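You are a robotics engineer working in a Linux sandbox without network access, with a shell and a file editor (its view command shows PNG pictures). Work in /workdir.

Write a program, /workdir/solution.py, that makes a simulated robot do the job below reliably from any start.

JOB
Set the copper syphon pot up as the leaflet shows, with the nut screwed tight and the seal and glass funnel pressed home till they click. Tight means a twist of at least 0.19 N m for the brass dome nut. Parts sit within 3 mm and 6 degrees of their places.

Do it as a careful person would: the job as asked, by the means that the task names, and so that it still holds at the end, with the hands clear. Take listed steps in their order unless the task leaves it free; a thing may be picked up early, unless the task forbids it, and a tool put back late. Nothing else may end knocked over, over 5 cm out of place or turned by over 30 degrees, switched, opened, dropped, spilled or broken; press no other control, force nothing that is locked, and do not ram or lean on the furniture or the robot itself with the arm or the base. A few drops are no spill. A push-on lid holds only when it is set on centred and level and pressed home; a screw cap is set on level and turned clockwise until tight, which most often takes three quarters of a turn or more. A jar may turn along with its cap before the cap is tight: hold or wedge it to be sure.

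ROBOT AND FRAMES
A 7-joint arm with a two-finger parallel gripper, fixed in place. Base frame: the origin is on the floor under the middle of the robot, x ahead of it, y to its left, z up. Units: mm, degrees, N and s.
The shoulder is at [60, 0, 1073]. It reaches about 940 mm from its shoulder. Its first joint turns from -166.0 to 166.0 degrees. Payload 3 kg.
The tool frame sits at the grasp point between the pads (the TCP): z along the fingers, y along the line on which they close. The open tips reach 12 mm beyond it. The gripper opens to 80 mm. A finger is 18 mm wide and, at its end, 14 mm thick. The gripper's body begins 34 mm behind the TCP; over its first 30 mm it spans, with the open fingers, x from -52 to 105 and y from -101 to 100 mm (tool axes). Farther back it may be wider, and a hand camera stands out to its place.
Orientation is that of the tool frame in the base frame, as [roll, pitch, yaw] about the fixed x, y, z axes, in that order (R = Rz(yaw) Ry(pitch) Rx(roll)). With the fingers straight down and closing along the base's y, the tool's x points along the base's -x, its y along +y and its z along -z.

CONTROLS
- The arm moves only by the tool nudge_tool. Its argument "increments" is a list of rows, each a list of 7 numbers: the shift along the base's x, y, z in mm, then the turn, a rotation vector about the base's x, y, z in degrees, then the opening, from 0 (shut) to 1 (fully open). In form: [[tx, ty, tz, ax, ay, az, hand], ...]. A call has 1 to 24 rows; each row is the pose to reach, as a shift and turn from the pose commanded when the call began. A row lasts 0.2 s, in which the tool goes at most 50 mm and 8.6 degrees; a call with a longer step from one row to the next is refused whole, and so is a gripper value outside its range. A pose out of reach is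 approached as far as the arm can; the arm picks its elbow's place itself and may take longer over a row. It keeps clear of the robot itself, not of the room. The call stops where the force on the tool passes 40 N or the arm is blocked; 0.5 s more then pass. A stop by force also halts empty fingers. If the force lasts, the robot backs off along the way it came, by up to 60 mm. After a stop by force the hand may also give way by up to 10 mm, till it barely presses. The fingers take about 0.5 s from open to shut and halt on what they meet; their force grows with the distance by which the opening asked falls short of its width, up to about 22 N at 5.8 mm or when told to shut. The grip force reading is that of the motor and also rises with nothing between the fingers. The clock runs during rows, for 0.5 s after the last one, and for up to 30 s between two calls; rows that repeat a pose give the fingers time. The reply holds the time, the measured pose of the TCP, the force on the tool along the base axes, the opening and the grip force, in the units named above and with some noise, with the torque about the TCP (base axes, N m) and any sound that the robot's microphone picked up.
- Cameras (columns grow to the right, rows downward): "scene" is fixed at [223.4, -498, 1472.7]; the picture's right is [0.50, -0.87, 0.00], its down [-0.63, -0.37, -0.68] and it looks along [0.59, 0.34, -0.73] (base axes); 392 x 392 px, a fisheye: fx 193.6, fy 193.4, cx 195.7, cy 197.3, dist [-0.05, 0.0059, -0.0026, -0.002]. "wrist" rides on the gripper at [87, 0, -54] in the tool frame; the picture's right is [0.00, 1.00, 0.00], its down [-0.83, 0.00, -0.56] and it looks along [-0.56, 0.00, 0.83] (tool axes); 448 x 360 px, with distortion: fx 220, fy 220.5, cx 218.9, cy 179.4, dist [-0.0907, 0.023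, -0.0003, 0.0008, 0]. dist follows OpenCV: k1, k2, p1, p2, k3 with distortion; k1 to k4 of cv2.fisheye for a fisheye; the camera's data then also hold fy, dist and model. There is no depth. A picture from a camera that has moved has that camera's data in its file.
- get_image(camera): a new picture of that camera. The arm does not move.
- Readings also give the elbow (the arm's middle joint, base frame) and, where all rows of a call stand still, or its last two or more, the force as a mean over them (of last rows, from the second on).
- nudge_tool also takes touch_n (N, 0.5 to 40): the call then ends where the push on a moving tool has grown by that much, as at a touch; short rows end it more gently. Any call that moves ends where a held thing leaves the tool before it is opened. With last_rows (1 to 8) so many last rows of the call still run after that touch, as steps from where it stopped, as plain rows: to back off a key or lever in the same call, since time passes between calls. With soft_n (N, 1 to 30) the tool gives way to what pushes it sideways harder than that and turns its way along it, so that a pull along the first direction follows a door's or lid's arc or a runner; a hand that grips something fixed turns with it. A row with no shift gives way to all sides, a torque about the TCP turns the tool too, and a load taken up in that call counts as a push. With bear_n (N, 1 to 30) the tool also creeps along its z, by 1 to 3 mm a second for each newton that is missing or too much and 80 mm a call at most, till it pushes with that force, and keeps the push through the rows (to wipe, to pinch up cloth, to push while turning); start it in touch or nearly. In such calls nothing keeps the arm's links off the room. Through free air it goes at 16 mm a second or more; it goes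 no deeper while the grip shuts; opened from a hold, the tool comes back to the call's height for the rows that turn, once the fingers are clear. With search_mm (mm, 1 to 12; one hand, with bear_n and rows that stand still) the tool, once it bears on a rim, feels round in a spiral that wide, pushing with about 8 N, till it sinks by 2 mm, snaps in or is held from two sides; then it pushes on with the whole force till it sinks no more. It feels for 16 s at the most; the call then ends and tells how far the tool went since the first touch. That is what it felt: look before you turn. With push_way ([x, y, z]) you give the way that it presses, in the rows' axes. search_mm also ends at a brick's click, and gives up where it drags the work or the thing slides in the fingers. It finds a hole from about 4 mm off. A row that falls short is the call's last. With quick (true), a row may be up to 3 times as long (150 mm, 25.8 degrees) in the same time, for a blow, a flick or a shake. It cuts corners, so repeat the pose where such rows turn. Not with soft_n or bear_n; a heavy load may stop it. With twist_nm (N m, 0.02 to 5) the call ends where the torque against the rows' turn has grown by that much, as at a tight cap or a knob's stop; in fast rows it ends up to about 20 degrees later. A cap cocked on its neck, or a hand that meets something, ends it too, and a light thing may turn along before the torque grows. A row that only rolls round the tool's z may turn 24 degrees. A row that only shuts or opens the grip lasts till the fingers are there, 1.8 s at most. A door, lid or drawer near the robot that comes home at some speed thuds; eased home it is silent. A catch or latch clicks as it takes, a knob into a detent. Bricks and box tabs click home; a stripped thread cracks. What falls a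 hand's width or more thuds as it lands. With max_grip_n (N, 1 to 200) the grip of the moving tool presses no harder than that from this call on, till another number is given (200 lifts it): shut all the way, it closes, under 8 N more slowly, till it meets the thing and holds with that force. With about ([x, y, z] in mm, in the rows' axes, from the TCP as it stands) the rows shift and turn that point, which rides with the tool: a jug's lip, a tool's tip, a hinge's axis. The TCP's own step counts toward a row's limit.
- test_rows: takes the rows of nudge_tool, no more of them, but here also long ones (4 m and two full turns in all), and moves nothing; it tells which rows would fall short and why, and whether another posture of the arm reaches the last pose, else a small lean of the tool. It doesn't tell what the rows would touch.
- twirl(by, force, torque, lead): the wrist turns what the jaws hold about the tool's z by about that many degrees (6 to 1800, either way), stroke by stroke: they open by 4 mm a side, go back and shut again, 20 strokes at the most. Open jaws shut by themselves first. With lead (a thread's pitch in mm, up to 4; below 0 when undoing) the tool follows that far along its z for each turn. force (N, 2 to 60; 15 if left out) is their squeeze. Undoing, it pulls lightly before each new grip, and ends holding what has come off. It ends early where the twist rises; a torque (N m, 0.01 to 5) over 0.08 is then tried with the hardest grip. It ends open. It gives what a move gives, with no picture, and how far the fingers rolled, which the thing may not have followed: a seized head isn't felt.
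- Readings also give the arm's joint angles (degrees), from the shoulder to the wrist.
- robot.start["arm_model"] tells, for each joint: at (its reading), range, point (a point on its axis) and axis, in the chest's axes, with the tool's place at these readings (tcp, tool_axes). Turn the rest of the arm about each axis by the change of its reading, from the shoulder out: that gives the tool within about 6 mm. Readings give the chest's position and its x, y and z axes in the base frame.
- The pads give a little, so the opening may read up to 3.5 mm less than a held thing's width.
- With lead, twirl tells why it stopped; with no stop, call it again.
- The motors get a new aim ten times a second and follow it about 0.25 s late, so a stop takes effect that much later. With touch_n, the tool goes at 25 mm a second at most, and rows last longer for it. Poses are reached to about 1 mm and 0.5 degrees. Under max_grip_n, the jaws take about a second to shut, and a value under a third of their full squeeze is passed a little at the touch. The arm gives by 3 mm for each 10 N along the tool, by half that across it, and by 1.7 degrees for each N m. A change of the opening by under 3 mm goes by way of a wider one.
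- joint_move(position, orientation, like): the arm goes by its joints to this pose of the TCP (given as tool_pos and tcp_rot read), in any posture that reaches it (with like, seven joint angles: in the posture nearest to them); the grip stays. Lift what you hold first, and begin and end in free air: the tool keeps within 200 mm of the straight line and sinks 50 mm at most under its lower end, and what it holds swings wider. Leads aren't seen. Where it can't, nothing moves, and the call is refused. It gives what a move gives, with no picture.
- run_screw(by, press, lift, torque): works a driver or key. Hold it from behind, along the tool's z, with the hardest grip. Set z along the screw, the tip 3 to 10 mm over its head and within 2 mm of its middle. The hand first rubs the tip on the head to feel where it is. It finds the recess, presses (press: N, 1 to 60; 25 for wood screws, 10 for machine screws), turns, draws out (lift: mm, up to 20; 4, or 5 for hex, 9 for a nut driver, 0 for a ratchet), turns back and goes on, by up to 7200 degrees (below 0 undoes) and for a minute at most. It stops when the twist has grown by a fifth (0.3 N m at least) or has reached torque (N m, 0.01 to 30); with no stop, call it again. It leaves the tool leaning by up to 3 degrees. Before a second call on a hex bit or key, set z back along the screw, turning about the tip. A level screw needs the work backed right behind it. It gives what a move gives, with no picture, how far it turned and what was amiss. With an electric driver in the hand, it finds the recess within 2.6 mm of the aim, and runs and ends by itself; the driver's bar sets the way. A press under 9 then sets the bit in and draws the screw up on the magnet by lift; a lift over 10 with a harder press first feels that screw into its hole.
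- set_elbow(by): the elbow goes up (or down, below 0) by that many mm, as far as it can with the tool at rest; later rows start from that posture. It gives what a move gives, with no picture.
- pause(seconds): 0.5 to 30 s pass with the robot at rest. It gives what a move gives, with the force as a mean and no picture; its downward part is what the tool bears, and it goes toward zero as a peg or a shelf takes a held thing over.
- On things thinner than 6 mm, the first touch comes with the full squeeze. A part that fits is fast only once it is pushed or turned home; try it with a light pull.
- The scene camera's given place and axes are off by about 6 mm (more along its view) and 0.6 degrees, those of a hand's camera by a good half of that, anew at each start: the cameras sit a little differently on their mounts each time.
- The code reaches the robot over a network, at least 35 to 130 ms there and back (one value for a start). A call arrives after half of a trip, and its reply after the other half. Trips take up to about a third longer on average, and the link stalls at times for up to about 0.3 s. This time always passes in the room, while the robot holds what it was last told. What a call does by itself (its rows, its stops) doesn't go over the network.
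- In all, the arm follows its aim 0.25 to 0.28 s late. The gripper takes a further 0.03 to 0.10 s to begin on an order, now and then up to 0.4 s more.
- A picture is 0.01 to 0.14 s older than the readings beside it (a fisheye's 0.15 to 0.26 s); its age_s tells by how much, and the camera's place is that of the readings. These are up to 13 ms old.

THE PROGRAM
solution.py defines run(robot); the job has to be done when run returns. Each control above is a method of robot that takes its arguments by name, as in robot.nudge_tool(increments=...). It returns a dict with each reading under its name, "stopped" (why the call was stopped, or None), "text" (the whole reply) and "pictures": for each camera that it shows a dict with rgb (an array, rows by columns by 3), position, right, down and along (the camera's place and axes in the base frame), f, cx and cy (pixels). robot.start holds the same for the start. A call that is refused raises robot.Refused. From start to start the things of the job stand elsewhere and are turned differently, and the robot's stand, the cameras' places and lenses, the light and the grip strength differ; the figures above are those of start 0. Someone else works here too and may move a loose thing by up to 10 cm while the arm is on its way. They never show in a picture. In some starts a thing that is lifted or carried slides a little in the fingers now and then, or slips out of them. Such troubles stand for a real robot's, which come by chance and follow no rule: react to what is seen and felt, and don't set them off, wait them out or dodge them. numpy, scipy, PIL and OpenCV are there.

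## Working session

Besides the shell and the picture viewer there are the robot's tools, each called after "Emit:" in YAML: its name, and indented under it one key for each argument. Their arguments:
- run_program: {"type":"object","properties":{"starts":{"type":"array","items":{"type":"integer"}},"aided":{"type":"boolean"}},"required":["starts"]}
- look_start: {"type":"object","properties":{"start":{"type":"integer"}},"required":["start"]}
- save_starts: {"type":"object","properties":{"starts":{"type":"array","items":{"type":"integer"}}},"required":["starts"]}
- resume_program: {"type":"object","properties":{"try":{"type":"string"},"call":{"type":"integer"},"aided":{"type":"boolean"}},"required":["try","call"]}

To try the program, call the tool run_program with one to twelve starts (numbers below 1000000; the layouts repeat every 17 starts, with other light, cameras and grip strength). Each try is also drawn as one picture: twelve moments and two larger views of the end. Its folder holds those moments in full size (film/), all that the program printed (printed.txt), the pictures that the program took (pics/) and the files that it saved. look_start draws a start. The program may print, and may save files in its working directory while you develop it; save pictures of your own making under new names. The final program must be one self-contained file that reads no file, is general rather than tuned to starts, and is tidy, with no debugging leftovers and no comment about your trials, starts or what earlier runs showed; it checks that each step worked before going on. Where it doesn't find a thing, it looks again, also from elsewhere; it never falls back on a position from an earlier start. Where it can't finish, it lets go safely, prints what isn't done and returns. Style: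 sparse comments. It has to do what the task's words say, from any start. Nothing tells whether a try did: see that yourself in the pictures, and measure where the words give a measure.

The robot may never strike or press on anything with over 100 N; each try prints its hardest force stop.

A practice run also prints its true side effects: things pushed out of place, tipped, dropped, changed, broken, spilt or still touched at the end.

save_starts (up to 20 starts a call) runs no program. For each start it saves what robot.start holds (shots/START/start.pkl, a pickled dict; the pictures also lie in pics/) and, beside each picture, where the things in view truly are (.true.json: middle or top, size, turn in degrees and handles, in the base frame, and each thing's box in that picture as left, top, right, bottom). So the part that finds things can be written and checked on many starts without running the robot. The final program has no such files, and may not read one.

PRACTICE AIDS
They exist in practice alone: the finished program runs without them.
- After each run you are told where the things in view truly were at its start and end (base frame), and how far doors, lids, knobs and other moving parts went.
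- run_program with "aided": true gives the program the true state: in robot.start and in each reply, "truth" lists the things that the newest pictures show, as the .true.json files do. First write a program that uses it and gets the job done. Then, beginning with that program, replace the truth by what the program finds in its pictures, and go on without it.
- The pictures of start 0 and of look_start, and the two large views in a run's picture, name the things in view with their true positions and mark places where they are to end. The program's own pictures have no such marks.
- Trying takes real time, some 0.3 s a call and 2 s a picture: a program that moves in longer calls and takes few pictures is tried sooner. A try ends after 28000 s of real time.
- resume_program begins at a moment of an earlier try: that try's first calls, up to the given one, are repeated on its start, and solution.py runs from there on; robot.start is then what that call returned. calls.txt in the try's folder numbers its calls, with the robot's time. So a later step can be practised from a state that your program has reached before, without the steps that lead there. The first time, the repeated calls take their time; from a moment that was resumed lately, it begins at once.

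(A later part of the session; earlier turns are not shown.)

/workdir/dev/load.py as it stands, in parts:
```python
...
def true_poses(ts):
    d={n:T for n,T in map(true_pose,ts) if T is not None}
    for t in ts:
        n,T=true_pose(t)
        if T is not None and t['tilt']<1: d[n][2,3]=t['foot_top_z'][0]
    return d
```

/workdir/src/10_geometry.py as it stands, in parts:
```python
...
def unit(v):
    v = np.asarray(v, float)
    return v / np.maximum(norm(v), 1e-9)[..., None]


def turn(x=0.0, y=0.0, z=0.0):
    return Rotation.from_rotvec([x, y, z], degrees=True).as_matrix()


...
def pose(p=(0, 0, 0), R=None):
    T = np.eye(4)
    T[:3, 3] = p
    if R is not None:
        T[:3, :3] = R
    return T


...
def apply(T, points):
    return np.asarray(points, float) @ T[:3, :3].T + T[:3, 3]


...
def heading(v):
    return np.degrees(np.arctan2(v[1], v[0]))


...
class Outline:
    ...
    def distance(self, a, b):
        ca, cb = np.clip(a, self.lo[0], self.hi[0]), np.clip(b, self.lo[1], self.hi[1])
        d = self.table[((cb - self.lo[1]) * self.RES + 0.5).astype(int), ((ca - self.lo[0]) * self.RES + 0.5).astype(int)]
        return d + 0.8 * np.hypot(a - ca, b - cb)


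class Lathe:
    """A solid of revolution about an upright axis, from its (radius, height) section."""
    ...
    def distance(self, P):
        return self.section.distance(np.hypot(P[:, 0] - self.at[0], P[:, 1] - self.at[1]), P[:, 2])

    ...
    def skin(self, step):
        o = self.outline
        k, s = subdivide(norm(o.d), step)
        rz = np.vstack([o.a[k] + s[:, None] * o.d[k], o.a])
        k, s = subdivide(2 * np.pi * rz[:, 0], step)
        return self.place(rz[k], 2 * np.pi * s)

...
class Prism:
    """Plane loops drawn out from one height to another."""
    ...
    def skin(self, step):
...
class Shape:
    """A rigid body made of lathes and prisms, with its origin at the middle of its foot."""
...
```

View /workdir/tmp/s.png

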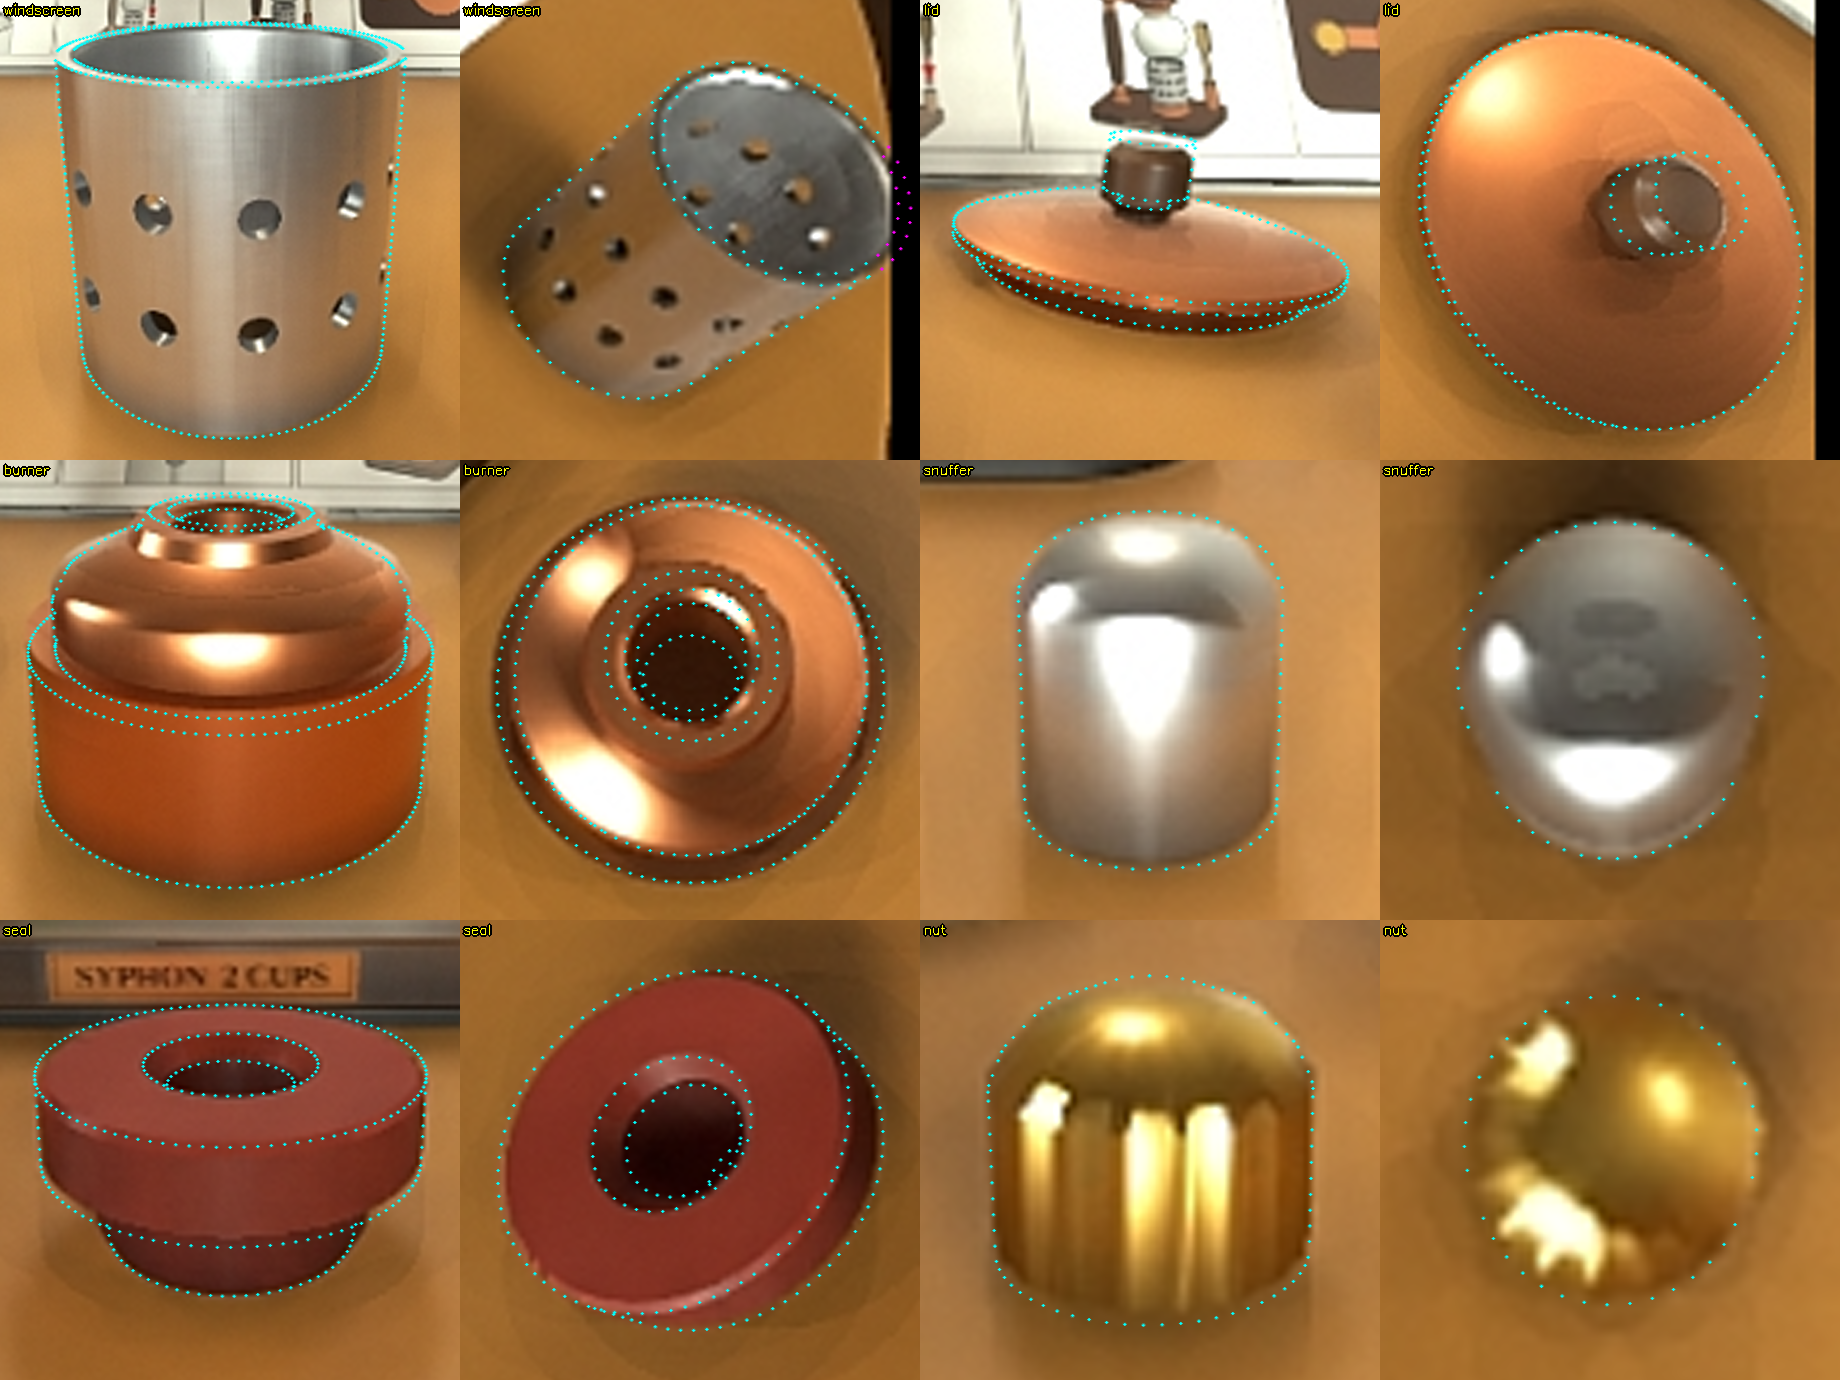

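View /workdir/tmp/s2.png

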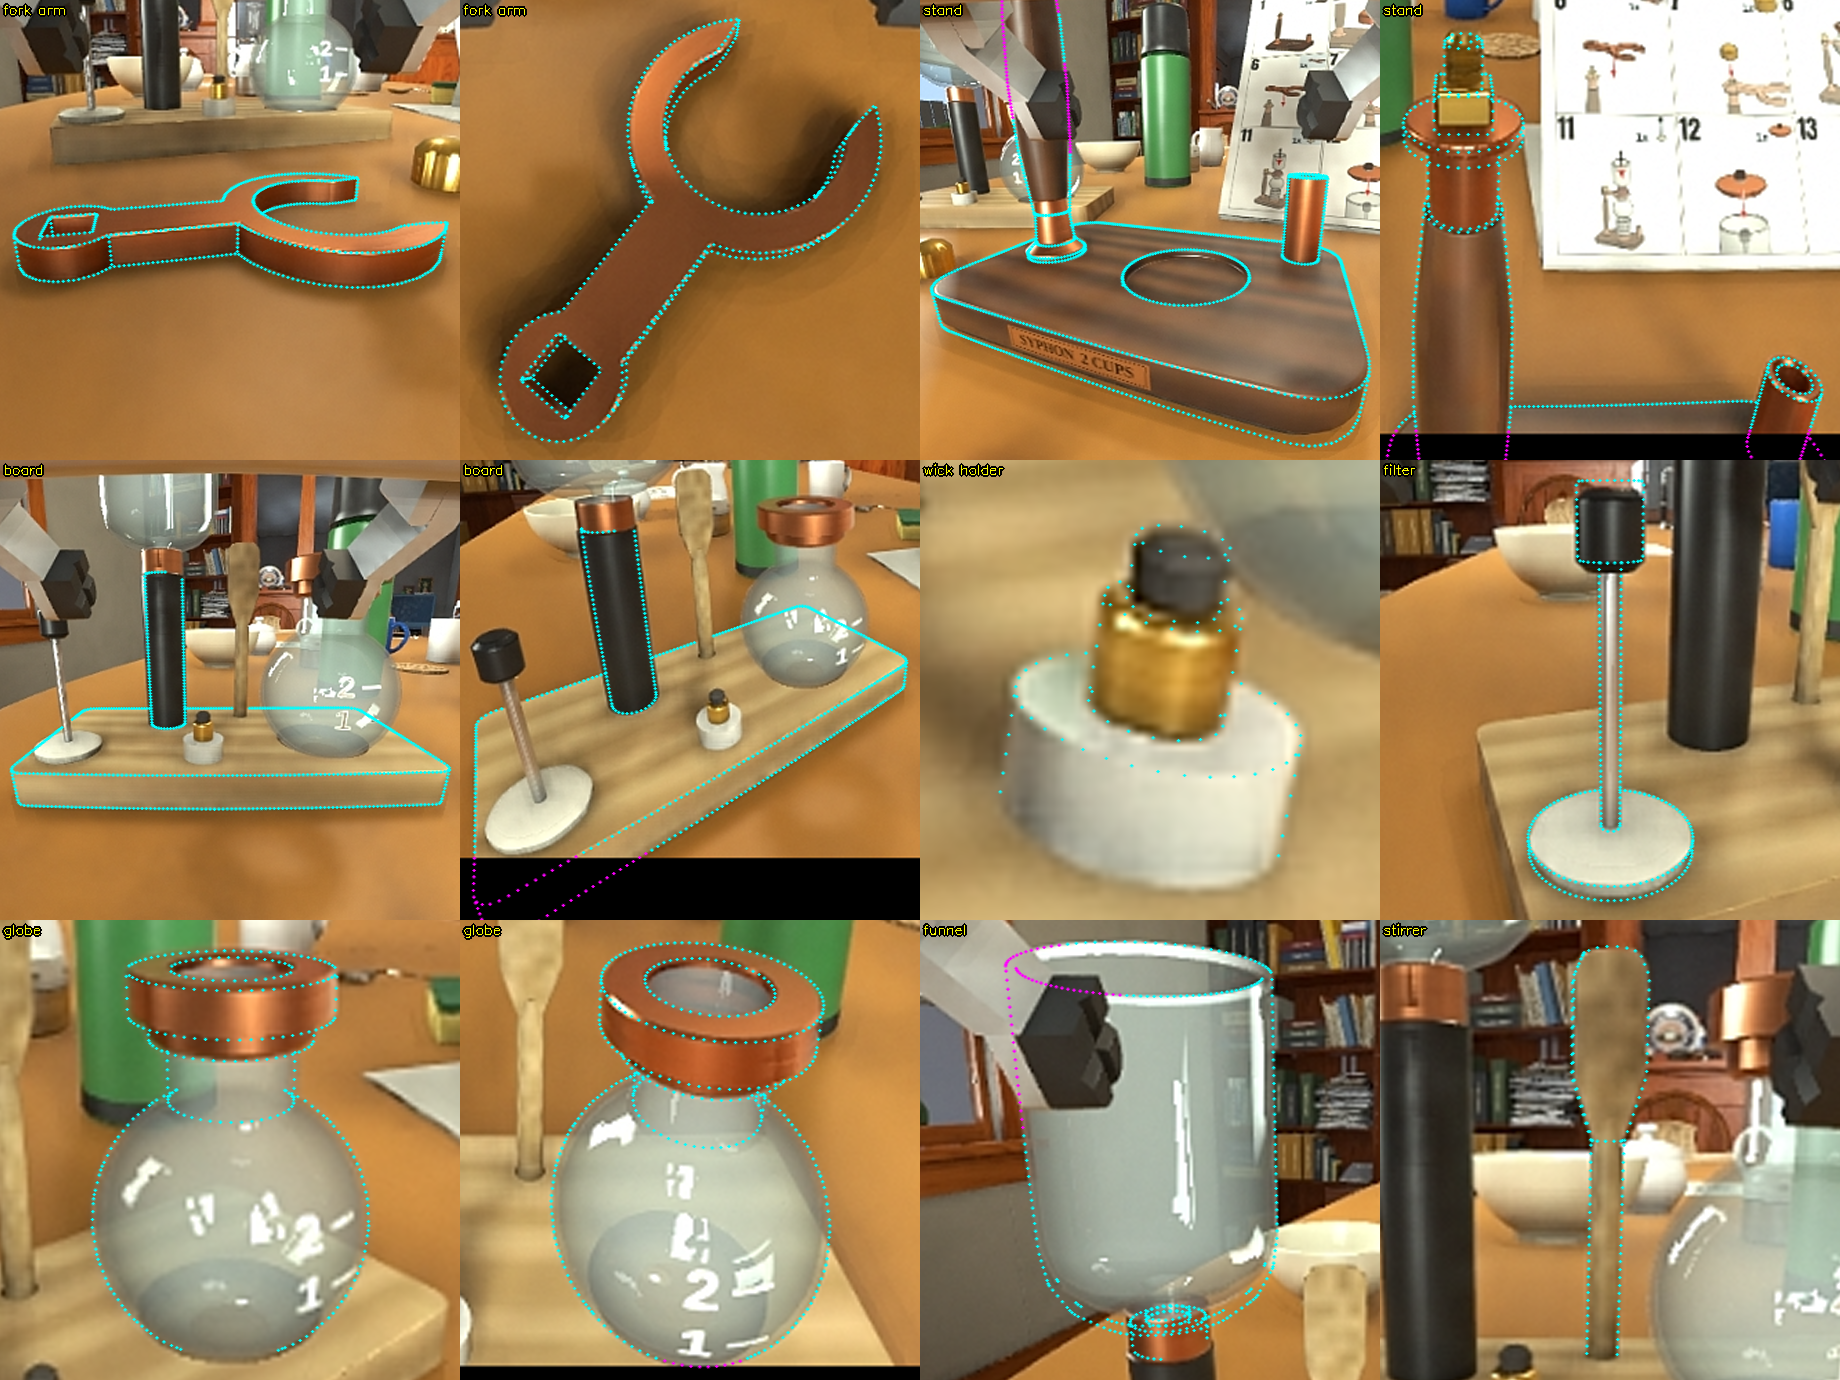

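```bash
cd /workdir && cat > src/40_body.py <<'E'

# ---------------------------------------------------------------- the robot's body

PALM = [(20, -34), (-20, -34), (-21, -50), (-31, -92), (-31, -100), (-20, -126), (20, -126), (31, -100), (31, -92), (21, -50)]
HAND_SKIN = Shape(
    Prism([PALM], -102, 102, axes=(0, 2, 1)),
    Prism([[(-53, -40), (-53, -92), (-20, -92), (-20, -40)]], -21, 21, axes=(0, 2, 1)),
    Prism([[(99, -45), (74, -61), (90, -84), (114, -68)]], -21, 21, axes=(0, 2, 1)),
    Prism([[(90, -66), (28, -94), (28, -106), (90, -80)]], -8, 8, axes=(0, 2, 1)),
    Prism([[(-32, -90), (32, -90), (32, 0), (-32, 0)]], -170, -122),
    Lathe([(0, -200), (48, -200), (48, -118), (0, -118)])).skin
FINGER_SKIN = Prism([FINGER[::-1]], -9.5, 9.5, axes=(1, 2, 0)).skin(4)


def aim(yaw, lean=0.0):
    """Hand orientation whose camera faces along yaw; a positive lean tips the fingers that way."""
    return turn(z=yaw) @ turn(y=-lean) @ np.diag([-1.0, 1.0, -1.0])


def hand_points(width):
    finger = FINGER_SKIN + [0, width / 2, 0]
    return np.vstack([finger, finger * [1, -1, 1], HAND_SKIN])


class Chain:
    """The arm's kinematics."""

    def __init__(self, start):
        model, chest = start["arm_model"], pose(start["chest position"], np.array(start["chest axes"]).T)
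        self.zero, self.range = np.array(model["at"]), np.array(model["range"])
        self.points, self.axes = apply(chest, model["point"]), unit(model["axis"]) @ chest[:3, :3].T
        self.tool = chest @ pose(model["tcp"], Rotation.from_matrix(np.array(model["tool_axes"]).T).as_matrix())
        self.shoulder = self.points[0]

    def forward(self, q):
        T, points, axes = np.eye(4), [], []
        for point, axis, angle in zip(self.points, self.axes, np.radians(q - self.zero)):
            points.append(T[:3, :3] @ point + T[:3, 3])
            axes.append(T[:3, :3] @ axis)
            R = cv2.Rodrigues(axis * angle)[0]
            T = T @ pose(point - R @ point, R)
        return T @ self.tool, np.array(points), np.array(axes)

    def stretch(self, T):
        """How far the wrist is from the shoulder with the tool at T."""
        d = apply(T, (0, 0, -207)) - self.shoulder
        along = d @ T[:3, 2]
        return np.hypot(np.sqrt(d @ d - along ** 2) - 88, along)

E
cat > tmp/a.py <<'E'
exec(open('/workdir/dev/load.py').read())
import json
def layout(s):
    t={x['name']:x for c in('wrist','scene') for x in json.load(open(f'shots/{s}/pics/000_{c}.true.json'))['things']}
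    W=true_poses(t.values()); g=W['globe']; R=g[:3,:3]
    W['board']=pose(g[:3,3]-R@np.array(ON_BOARD['globe']),R)
    for k,v in ON_BOARD.items(): W[k]=W['board']@pose(v)
    W['stand']=pose((535,493,750),turn(z=-45)); return W
ch=Chain(pickle.load(open('shots/0/start.pkl','rb')))
def clear(T,w,W,skip):
    P=apply(T,hand_points(w)); best=(P[:,2].min()-750,'table')
    for k,X in W.items():
        Q=apply(inv(X),P if k!=skip else P[2*len(FINGER_SKIN):]); S=SHAPES[k]
        m=((Q>S.lo-30)&(Q<S.hi+30)).all(1)
        if m.any(): best=min(best,(S.distance(Q[m]).min(),k))
    return best
if __name__=='__main__':
  for s in (0,4,6,10,14):
    W=layout(s); by=heading(W['board'][:3,0])+90; print(s,round(by))
    for gz,back,w in ((21,0,34),(21,4,34),(29,0,22),(29,4,22)):
        o=[]
        for lean in (-70,-65,-60,-55,-50,-45,-40,-30,-20,20,30,35,40,45,50):
            b=[]
            for y in range(-70,70,3):
                R=aim(by+y+(180 if lean<0 else 0),lean); T=pose(apply(W['wick holder'],(0,0,gz))-back*R[:,2],R)
                if ch.stretch(T)<712:
                    w2={k:v for k,v in W.items() if k!='board'}
                    b.append((*clear(T,w,w2,'wick holder'),y,clear(T,w,{'board':W['board']},'')[0]))
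            if b: m=max(b); o.append(f"{lean}:{m[0]:.0f}({m[1][:3]},{m[2]},b{m[3]:.0f})")
        print(gz,back,' '.join(o))
E
cp tmp/a.py dev/lay.py; time python3 tmp/a.py
```

```text
0 65
21 0 -70:-9(tab,11,b-9) -65:-4(tab,-13,b-6) -60:1(tab,-1,b-6) -55:4(fun,-4,b-7) -50:2(fil,-58,b-7) -45:0(fil,-46,b-7) -40:1(glo,-58,b-7) -30:-1(fun,-22,b-7) -20:-2(sti,-28,b-7) 20:1(fil,-31,b-7) 30:1(fil,-19,b-7) 35:1(fil,-31,b-7) 40:-2(tab,-28,b-7) 45:-11(tab,5,b-11) 50:-20(tab,14,b-20)
21 4 -70:-8(tab,14,b-8) -65:-2(tab,-13,b-4) -60:3(tab,2,b-4) -55:5(glo,-1,b-4) -50:0(fil,-52,b-4) -45:1(fil,-58,b-4) -40:0(fun,-46,b-4) -30:-1(fun,-25,b-4) -20:-2(sti,-31,b-3) 20:1(fil,-19,b-3) 30:1(fil,-31,b-4) 35:1(fil,-52,b-4) 40:1(fil,-46,b-4) 45:-8(tab,5,b-8) 50:-17(tab,14,b-17)
29 0 -70:-1(tab,8,b-1) -65:4(tab,-13,b2) -60:8(fun,-4,b2) -55:1(fun,-1,b1) -50:2(fil,-58,b1) -45:0(fil,-52,b1) -40:1(fil,-58,b1) -30:-0(glo,-40,b1) -20:-2(sti,-16,b1) 20:1(fun,-19,b1) 30:1(fil,-19,b1) 35:1(fil,-31,b1) 40:1(fil,-58,b1) 45:-3(tab,-1,b-3) 50:-12(tab,11,b-12)
29 4 -70:0(tab,8,b0) -65:6(tab,-13,b4) -60:11(tab,-4,b4) -55:4(fun,2,b4) -50:0(fil,-52,b4) -45:1(fil,-58,b4) -40:0(fil,-52,b4) -30:0(fil,-46,b4) -20:-2(sti,-10,b2) 20:0(fun,-16,b5) 30:1(fil,-31,b4) 35:2(glo,-4,b4) 40:1(fil,-31,b4) 45:-0(tab,-40,b-0) 50:-9(tab,14,b-9)
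4 75
21 0 -70:-9(tab,11,b-9) -65:-4(tab,-1,b-6) -60:1(tab,-1,b-6) -55:4(fun,-4,b-7) -50:2(fil,-58,b-7) -45:0(fil,-46,b-7) -40:1(glo,-58,b-7) -30:-1(fun,-22,b-7) -20:-2(sti,-28,b-7) 20:1(fil,-31,b-7) 30:1(fil,-19,b-7) 35:1(fil,-31,b-7) 40:-2(tab,-43,b-7) 45:-11(tab,5,b-11) 50:-20(tab,14,b-20)
21 4 -70:-8(tab,14,b-8) -65:-2(tab,-1,b-4) -60:3(tab,2,b-4) -55:5(glo,-1,b-4) -50:0(fil,-52,b-4) -45:1(fil,-58,b-4) -40:0(fun,-46,b-4) -30:-1(fun,-25,b-4) -20:-2(sti,-31,b-3) 20:1(fil,-19,b-3) 30:1(fil,-31,b-4) 35:1(fil,-52,b-4) 40:1(fil,-46,b-4) 45:-8(tab,5,b-8) 50:-17(tab,14,b-17)
29 0 -70:-1(tab,8,b-1) -65:4(tab,-1,b2) -60:8(fun,-4,b2) -55:1(fun,-1,b1) -50:2(fil,-58,b1) -45:0(fil,-52,b1) -40:1(fil,-58,b1) -30:-0(glo,-40,b1) -20:-2(sti,-16,b1) 20:1(fun,-19,b1) 30:1(fil,-19,b1) 35:1(fil,-31,b1) 40:1(fil,-58,b1) 45:-3(tab,2,b-3) 50:-12(tab,11,b-12)
29 4 -70:0(tab,8,b0) -65:6(tab,-1,b4) -60:11(tab,-4,b4) -55:4(fun,2,b4) -50:0(fil,-52,b4) -45:1(fil,-58,b4) -40:0(fil,-52,b4) -30:0(fil,-46,b4) -20:-2(sti,-10,b2) 20:0(fun,-16,b5) 30:1(fil,-31,b4) 35:2(glo,-4,b4) 40:5(glo,-4,b4) 45:-0(tab,-46,b-0) 50:-9(tab,14,b-9)
6 43
21 0 -70:-9(tab,11,b-9) -65:-4(tab,-16,b-6) -60:1(tab,-1,b-6) -55:4(fun,-4,b-7) -50:2(fil,-58,b-7) -45:0(fil,-46,b-7) -40:1(glo,-58,b-7) -30:-1(fun,-22,b-7) -20:-2(sti,-28,b-7) 20:1(fil,-31,b-7) 30:1(fil,-19,b-7) 35:1(fil,-31,b-7) 40:-2(tab,-7,b-7) 45:-11(tab,5,b-11) 50:-20(tab,14,b-20)
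21 4 -70:-8(tab,14,b-8) -65:-2(tab,-16,b-4) -60:3(tab,2,b-4) -55:5(glo,-1,b-4) -50:0(fil,-52,b-4) -45:1(fil,-58,b-4) -40:0(fun,-46,b-4) -30:-1(fun,-25,b-4) -20:-2(sti,-31,b-3) 20:1(fil,-19,b-3) 30:1(fil,-31,b-4) 35:1(fil,-52,b-4) 40:1(tab,-7,b-4) 45:-8(tab,5,b-8) 50:-17(tab,14,b-17)
29 0 -70:-1(tab,8,b-1) -65:4(tab,-16,b2) -60:8(fun,-4,b2) -55:1(fun,-1,b1) -50:2(fil,-58,b1) -45:0(fil,-52,b1) -40:1(fil,-58,b1) -30:-0(glo,-40,b1) -20:-2(sti,-16,b1) 20:1(fun,-19,b1) 30:1(fil,-19,b1) 35:1(fil,-31,b1) 40:1(fil,-58,b1) 45:-3(tab,2,b-3) 50:-12(tab,11,b-12)
29 4 -70:0(tab,8,b0) -65:6(tab,-16,b4) -60:11(tab,-4,b4) -55:4(fun,2,b4) -50:0(fil,-52,b4) -45:1(fil,-58,b4) -40:0(fil,-52,b4) -30:0(fil,-46,b4) -20:-2(sti,-10,b2) 20:0(fun,-16,b5) 30:1(fil,-31,b4) 35:2(glo,-4,b4) 40:5(glo,-4,b4) 45:-0(tab,2,b-0) 50:-9(tab,14,b-9)
10 26
21 0 -70:-9(tab,11,b-9) -65:-4(tab,5,b-6) -60:1(tab,-1,b-6) -55:4(fun,-4,b-7) -50:1(fil,-52,b-7) -45:0(fil,-46,b-7) -40:1(glo,-58,b-7) -30:-1(fun,-22,b-7) -20:-2(sti,-28,b-7) 20:1(fil,-31,b-7) 30:1(fil,-19,b-7) 35:1(fil,-31,b-7) 40:-2(tab,-7,b-7) 45:-11(tab,5,b-11) 50:-20(tab,14,b-20)
21 4 -70:-8(tab,14,b-8) -65:-2(tab,5,b-4) -60:3(tab,2,b-4) -55:5(glo,-1,b-4) -50:0(fil,-52,b-4) -45:1(fil,-52,b-4) -40:0(fun,-46,b-4) -30:-1(fun,-25,b-4) -20:-2(sti,-31,b-3) 20:1(fil,-19,b-3) 30:1(fil,-31,b-4) 35:1(fil,-52,b-4) 40:1(tab,-7,b-4) 45:-8(tab,5,b-8) 50:-17(tab,14,b-17)
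29 0 -70:-1(tab,8,b-1) -65:4(tab,-4,b2) -60:8(fun,-4,b2) -55:1(fun,-1,b1) -50:1(fil,-52,b1) -45:0(fil,-52,b1) -40:1(fil,-58,b1) -30:-0(glo,-40,b1) -20:-2(sti,-16,b1) 20:1(fun,-19,b1) 30:1(fil,-19,b1) 35:1(fil,-31,b1) 40:1(fil,-58,b1) 45:-3(tab,2,b-3) 50:-12(tab,11,b-12)
29 4 -70:0(tab,8,b0) -65:6(tab,-4,b4) -60:11(tab,-4,b4) -55:4(fun,2,b4) -50:0(fil,-52,b4) -45:1(fil,-52,b4) -40:0(fil,-52,b4) -30:0(fil,-46,b4) -20:-2(sti,-10,b2) 20:0(fun,-16,b5) 30:1(fil,-31,b4) 35:2(glo,-4,b4) 40:5(glo,-4,b4) 45:-0(tab,2,b-0) 50:-9(tab,14,b-9)
14 44
21 0 -70:-9(tab,11,b-9) -65:-4(tab,2,b-6) -60:1(tab,-1,b-6) -55:4(fun,-4,b-7) -50:2(fil,-58,b-7) -45:0(fil,-46,b-7) -40:1(glo,-58,b-7) -30:-1(fun,-22,b-7) -20:-2(sti,-28,b-7) 20:1(fil,-31,b-7) 30:1(fil,-19,b-7) 35:1(fil,-31,b-7) 40:-2(tab,-7,b-7) 45:-11(tab,5,b-11) 50:-20(tab,14,b-20)
21 4 -70:-8(tab,14,b-8) -65:-2(tab,8,b-4) -60:3(tab,2,b-4) -55:5(glo,-1,b-4) -50:0(fil,-52,b-4) -45:1(fil,-58,b-4) -40:0(fun,-46,b-4) -30:-1(fun,-25,b-4) -20:-2(sti,-31,b-3) 20:1(fil,-19,b-3) 30:1(fil,-31,b-4) 35:1(fil,-52,b-4) 40:1(tab,-7,b-4) 45:-8(tab,5,b-8) 50:-17(tab,14,b-17)
29 0 -70:-1(tab,8,b-1) -65:4(tab,2,b2) -60:8(fun,-4,b2) -55:1(fun,-1,b1) -50:2(fil,-58,b1) -45:0(fil,-52,b1) -40:1(fil,-58,b1) -30:-0(glo,-40,b1) -20:-2(sti,-16,b1) 20:1(fun,-19,b1) 30:1(fil,-19,b1) 35:1(fil,-31,b1) 40:1(fil,-58,b1) 45:-3(tab,2,b-3) 50:-12(tab,11,b-12)
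29 4 -70:0(tab,8,b0) -65:6(tab,2,b4) -60:11(tab,-4,b4) -55:4(fun,2,b4) -50:0(fil,-52,b4) -45:1(fil,-58,b4) -40:0(fil,-52,b4) -30:0(fil,-46,b4) -20:-2(sti,-10,b2) 20:0(fun,-16,b5) 30:1(fil,-31,b4) 35:2(glo,-4,b4) 40:3(fil,-7,b4) 45:-0(tab,-7,b-0) 50:-9(tab,14,b-9)
real	1m26.649s
user	1m26.432s
sys	0m0.212s
```

```bash
cd /workdir; ls -la . src dev runs; cat src/10_geometry.py
```

```text
.:
total 44
drwxr-xr-x  9 agent agent 4096 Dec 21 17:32 .
drwxr-xr-x 22 root  root  4096 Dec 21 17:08 ..
drwxr-xr-x  2 agent agent 4096 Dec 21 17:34 dev
drwxr-xr-x  2 agent agent 4096 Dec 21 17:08 pics
drwxr-xr-x 10 agent agent 4096 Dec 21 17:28 runs
drwxr-xr-x 19 agent agent 4096 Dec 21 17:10 shots
-rw-r--r--  1 agent agent 4942 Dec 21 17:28 solution.py
drwxr-xr-x  2 agent agent 4096 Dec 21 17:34 src
drwxr-xr-x  3 agent agent 4096 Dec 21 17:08 start0
drwxr-xr-x  2 agent agent 4096 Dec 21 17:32 tmp

dev:
total 44
drwxr-xr-x 2 agent agent 4096 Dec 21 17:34 .
drwxr-xr-x 9 agent agent 4096 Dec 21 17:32 ..
-rw-r--r-- 1 agent agent 2588 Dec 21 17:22 ba.py
-rw-r--r-- 1 agent agent 3614 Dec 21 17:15 base.py
-rw-r--r-- 1 agent agent 1328 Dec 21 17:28 e1.py
-rw-r--r-- 1 agent agent  886 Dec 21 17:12 geo.py
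-rw-r--r-- 1 agent agent 1687 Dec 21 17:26 kin.py
-rw-r--r-- 1 agent agent 1551 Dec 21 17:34 lay.py
-rw-r--r-- 1 agent agent 1737 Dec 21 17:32 load.py
-rw-r--r-- 1 agent agent 2389 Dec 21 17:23 rect.py
-rw-r--r-- 1 agent agent  580 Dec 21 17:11 show.py

runs:
total 40
drwxr-xr-x 10 agent agent 4096 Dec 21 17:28 .
drwxr-xr-x  9 agent agent 4096 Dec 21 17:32 ..
drwxr-xr-x  3 agent agent 4096 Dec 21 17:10 002_start1
drwxr-xr-x  4 agent agent 4096 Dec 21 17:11 003_start0
drwxr-xr-x  4 agent agent 4096 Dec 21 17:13 004_start9
drwxr-xr-x  4 agent agent 4096 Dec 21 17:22 005_start0
drwxr-xr-x  4 agent agent 4096 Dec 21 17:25 006_start12
drwxr-xr-x  4 agent agent 4096 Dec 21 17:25 007_start15
drwxr-xr-x  4 agent agent 4096 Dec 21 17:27 008_start15
drwxr-xr-x  4 agent agent 4096 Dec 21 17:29 009_start0

src:
total 36
drwxr-xr-x 2 agent agent 4096 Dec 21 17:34 .
drwxr-xr-x 9 agent agent 4096 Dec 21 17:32 ..
-rw-r--r-- 1 agent agent 9675 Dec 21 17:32 10_geometry.py
-rw-r--r-- 1 agent agent 3127 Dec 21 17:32 20_parts.py
-rw-r--r-- 1 agent agent 7956 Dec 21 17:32 30_vision.py
-rw-r--r-- 1 agent agent 2246 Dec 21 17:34 40_body.py
"""Assembles the copper syphon pot in the order of its leaflet.

Parts are found by matching the edges of their shapes to hand-camera pictures.
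Poses are 4 x 4 matrices in the base frame; units are mm, degrees and N.
"""
import itertools

import cv2
import numpy as np
from scipy.optimize import least_squares
from scipy.spatial.transform import Rotation

UP = np.array([0.0, 0.0, 1.0])


# ---------------------------------------------------------------- geometry

def norm(v):
    return np.linalg.norm(v, axis=-1)


def unit(v):
    v = np.asarray(v, float)
    return v / np.maximum(norm(v), 1e-9)[..., None]


def turn(x=0.0, y=0.0, z=0.0):
    return Rotation.from_rotvec([x, y, z], degrees=True).as_matrix()


def rotvec(R):
    return Rotation.from_matrix(R).as_rotvec(degrees=True)


def pose(p=(0, 0, 0), R=None):
    T = np.eye(4)
    T[:3, 3] = p
    if R is not None:
        T[:3, :3] = R
    return T


def inv(T):
    return pose(-T[:3, :3].T @ T[:3, 3], T[:3, :3].T)


def apply(T, points):
    return np.asarray(points, float) @ T[:3, :3].T + T[:3, 3]


def shifted(T, d):
    return pose(T[:3, 3] + d, T[:3, :3])


def raised(T, height):
    return shifted(T, UP * height)


def blend(A, B, s):
    R = turn(*(s * rotvec(B[:3, :3] @ A[:3, :3].T))) @ A[:3, :3]
    return pose(A[:3, 3] + s * (B[:3, 3] - A[:3, 3]), R)


def apart(A, B):
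    return norm(A[:3, 3] - B[:3, 3]), norm(rotvec(A[:3, :3] @ B[:3, :3].T))


def heading(v):
    return np.degrees(np.arctan2(v[1], v[0]))


def wrap(angle, period=360.0):
    return (angle + period / 2) % period - period / 2


def tilt(T):
    return np.degrees(np.arccos(np.clip(T[2, 2], -1, 1)))


def arc(x, y, r, start, end, n):
    a = np.radians(np.linspace(start, end, n))
    return list(zip(x + r * np.cos(a), y + r * np.sin(a)))


def rounded(x, y, r):
    corners = ((x - r, y - r), (r - x, y - r), (r - x, r - y), (x - r, r - y))
    return [p for k, c in enumerate(corners) for p in arc(*c, r, 90 * k, 90 * k + 90, 6)]


def square(x, y, half):
    return [(x - half, y - half), (x + half, y - half), (x + half, y + half), (x - half, y + half)]


def subdivide(lengths, step):
    """Evenly spaced samples on several stretches: the stretch of each and the fraction along it."""
    count = np.maximum(1, np.round(np.asarray(lengths) / step).astype(int))
    index = np.repeat(np.arange(len(count)), count)
    return index, (np.arange(len(index)) - (np.cumsum(count) - count)[index] + 0.5) / count[index]


class Outline:
    """Closed plane loops, with the material on their left, and their signed distance."""
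    RES = 4

    def __init__(self, loops):
        loops = [np.array(loop, float) for loop in loops]
        self.a = np.vstack(loops)
        self.d = np.vstack([np.roll(loop, -1, 0) - loop for loop in loops])
        self.n = unit(self.d[:, ::-1] * [1, -1])
        self.n_before = np.vstack([unit((loop - np.roll(loop, 1, 0))[:, ::-1] * [1, -1]) for loop in loops])
        self.crease = (self.n * self.n_before).sum(1) < 0.8
        self.lo, self.hi = self.a.min(0) - 12, self.a.max(0) + 12
        solid = np.zeros((np.ceil((self.hi - self.lo) * self.RES).astype(int) + 2)[::-1], np.uint8)
        cv2.fillPoly(solid, [np.round((loop - self.lo) * self.RES * 16).astype(np.int32) for loop in loops], 1, shift=4)
        outside, inside = (cv2.distanceTransform(m, cv2.DIST_L2, 5) for m in (1 - solid, solid))
        self.table = (outside - np.maximum(inside - 1, 0)) / self.RES

    def distance(self, a, b):
        ca, cb = np.clip(a, self.lo[0], self.hi[0]), np.clip(b, self.lo[1], self.hi[1])
        d = self.table[((cb - self.lo[1]) * self.RES + 0.5).astype(int), ((ca - self.lo[0]) * self.RES + 0.5).astype(int)]
        return d + 0.8 * np.hypot(a - ca, b - cb)


class Lathe:
    """A solid of revolution about an upright axis, from its (radius, height) section."""

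    def __init__(self, section, at=(0, 0), glass=False):
        self.at, self.glass = np.array([*at, 0.0]), glass
        self.outline = Outline([section])
        mirrored = [(-r, z) for r, z in section[-2:0:-1]] if section[0][0] == 0 else []
        self.section = Outline([list(section) + mirrored])
        r, z = self.outline.a.T
        self.box = self.at + [[-r.max(), -r.max(), z.min()], [r.max(), r.max(), z.max()]]

    def distance(self, P):
        return self.section.distance(np.hypot(P[:, 0] - self.at[0], P[:, 1] - self.at[1]), P[:, 2])

    def place(self, rz, angle):
        return self.at + np.c_[rz[:, 0] * np.cos(angle), rz[:, 0] * np.sin(angle), rz[:, 1]]

    def skin(self, step):
        o = self.outline
        k, s = subdivide(norm(o.d), step)
        rz = np.vstack([o.a[k] + s[:, None] * o.d[k], o.a])
        k, s = subdivide(2 * np.pi * rz[:, 0], step)
        return self.place(rz[k], 2 * np.pi * s)

    def edges(self, eye, step):
        o, e = self.outline, eye - self.at
        reach, bearing = np.hypot(e[0], e[1]) + 1e-6, np.arctan2(e[1], e[0])
        k, s = subdivide(2 * np.pi * o.a[:, 0], step)
        angle = 2 * np.pi * s
        sight = np.c_[reach * np.cos(angle - bearing), np.full(len(k), e[2])] - o.a[k]
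        front, before = (sight * o.n[k]).sum(1) > 0, (sight * o.n_before[k]).sum(1) > 0
        keep = ((front != before) | (o.crease[k] & front)) & (o.a[k, 0] > 0)
        angle = angle[keep]
        points = [self.place(o.a[k[keep]], angle)]
        tangents = [np.c_[-np.sin(angle), np.cos(angle), 0 * angle]]
        k, s = subdivide(norm(o.d), step)
        rz = o.a[k] + s[:, None] * o.d[k]
        cosine = (rz[:, 0] - o.n[k, 1] * (e[2] - rz[:, 1]) / (o.n[k, 0] + 1e-9)) / reach
        keep = (abs(cosine) < 1) & (o.n[k, 0] > 0)
        for side in (1, -1):
            angle = bearing + side * np.arccos(cosine[keep])
            points.append(self.place(rz[keep], angle))
            tangents.append(self.place(unit(o.d[k[keep]]), angle) - self.at)
        return np.vstack(points), np.vstack(tangents)


class Prism:
    """Plane loops drawn out from one height to another."""
    glass = False

    def __init__(self, loops, low, high, axes=(0, 1, 2)):
        self.outline, self.low, self.high = Outline(loops), low, high
        self.frame = np.eye(3)[list(axes)]
        self.box = np.c_[[self.outline.a.min(0), self.outline.a.max(0)], [low, high]] @ self.frame

    def distance(self, P):
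        a, b, c = (P @ self.frame.T).T
        flat, high = self.outline.distance(a, b), np.maximum(self.low - c, c - self.high)
        return np.hypot(np.maximum(flat, 0), np.maximum(high, 0)) + np.minimum(np.maximum(flat, high), 0)

    def skin(self, step):
        o = self.outline
        k, s = subdivide(norm(o.d), step)
        rim = np.vstack([o.a[k] + s[:, None] * o.d[k], o.a])
        grid = np.mgrid[o.lo[0]:o.hi[0]:step, o.lo[1]:o.hi[1]:step].reshape(2, -1).T
        face = grid[o.distance(*grid.T) < 0]
        levels = np.linspace(self.low, self.high, int((self.high - self.low) / step) + 2)
        layers = [(rim, z) for z in levels] + [(face, self.low), (face, self.high)]
        return np.vstack([np.c_[p, np.full(len(p), z)] for p, z in layers]) @ self.frame

    def edges(self, eye, step):
        o, e = self.outline, self.frame @ eye
        k, s = subdivide(norm(o.d), step)
        rim, along = o.a[k] + s[:, None] * o.d[k], np.c_[unit(o.d[k]), 0 * s]
        facing = ((e[:2] - rim) * o.n[k]).sum(1) > 0
        points, tangents = [], []
        for z, open_face in ((self.low, e[2] < self.low), (self.high, e[2] > self.high)):
            keep = facing | open_face
            points.append(np.c_[rim[keep], np.full(keep.sum(), z)])
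            tangents.append(along[keep])
        front, before = ((e[:2] - o.a) * o.n).sum(1) > 0, ((e[:2] - o.a) * o.n_before).sum(1) > 0
        corners = o.a[(front != before) | (o.crease & front)]
        k, s = subdivide(np.full(len(corners), self.high - self.low), step)
        points.append(np.c_[corners[k], self.low + s * (self.high - self.low)])
        tangents.append(np.tile(UP, (len(k), 1)))
        return np.vstack(points) @ self.frame, np.vstack(tangents) @ self.frame


class Shape:
    """A rigid body made of lathes and prisms, with its origin at the middle of its foot."""

    def __init__(self, *solids):
        self.solids = solids
        corners = np.vstack([s.box for s in solids])
        self.lo, self.hi = corners.min(0), corners.max(0)
        self.middle, self.radius = (self.lo + self.hi) / 2, norm(self.hi - self.lo) / 2
        self.round = all(isinstance(s, Lathe) for s in solids)
        self.skin = np.vstack([s.skin(6) for s in solids])

    def distance(self, P, opaque=False):
        d = np.full(len(P), 1e3)
        for solid in self.solids:
            if not (opaque and solid.glass):
                d = np.minimum(d, solid.distance(P))
        return d

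    def hides(self, P, eye, margin):
        """Which points are behind this body, as seen from the eye."""
        way, far = unit(eye - P), norm(eye - P)
        slabs = (np.array([self.lo - 2, self.hi + 2])[:, None] - P) / (way + 1e-9)
        t, end = np.maximum(slabs.min(0).max(1), 1.0), np.minimum(slabs.max(0).min(1), far)
        hidden, live = np.zeros(len(P), bool), np.flatnonzero(t < end)
        while len(live):
            d = self.distance(P[live] + t[live, None] * way[live], opaque=True)
            hidden[live[d < margin]] = True
            t[live] += np.maximum(d, 1.5)
            live = live[(d >= margin) & (t[live] < end[live])]
        return hidden

    def edges(self, eye, step):
        P, D = (np.vstack(part) for part in zip(*(s.edges(eye, step) for s in self.solids)))
        keep = ~self.hides(P, eye, -0.3)
        return P[keep], D[keep]
```

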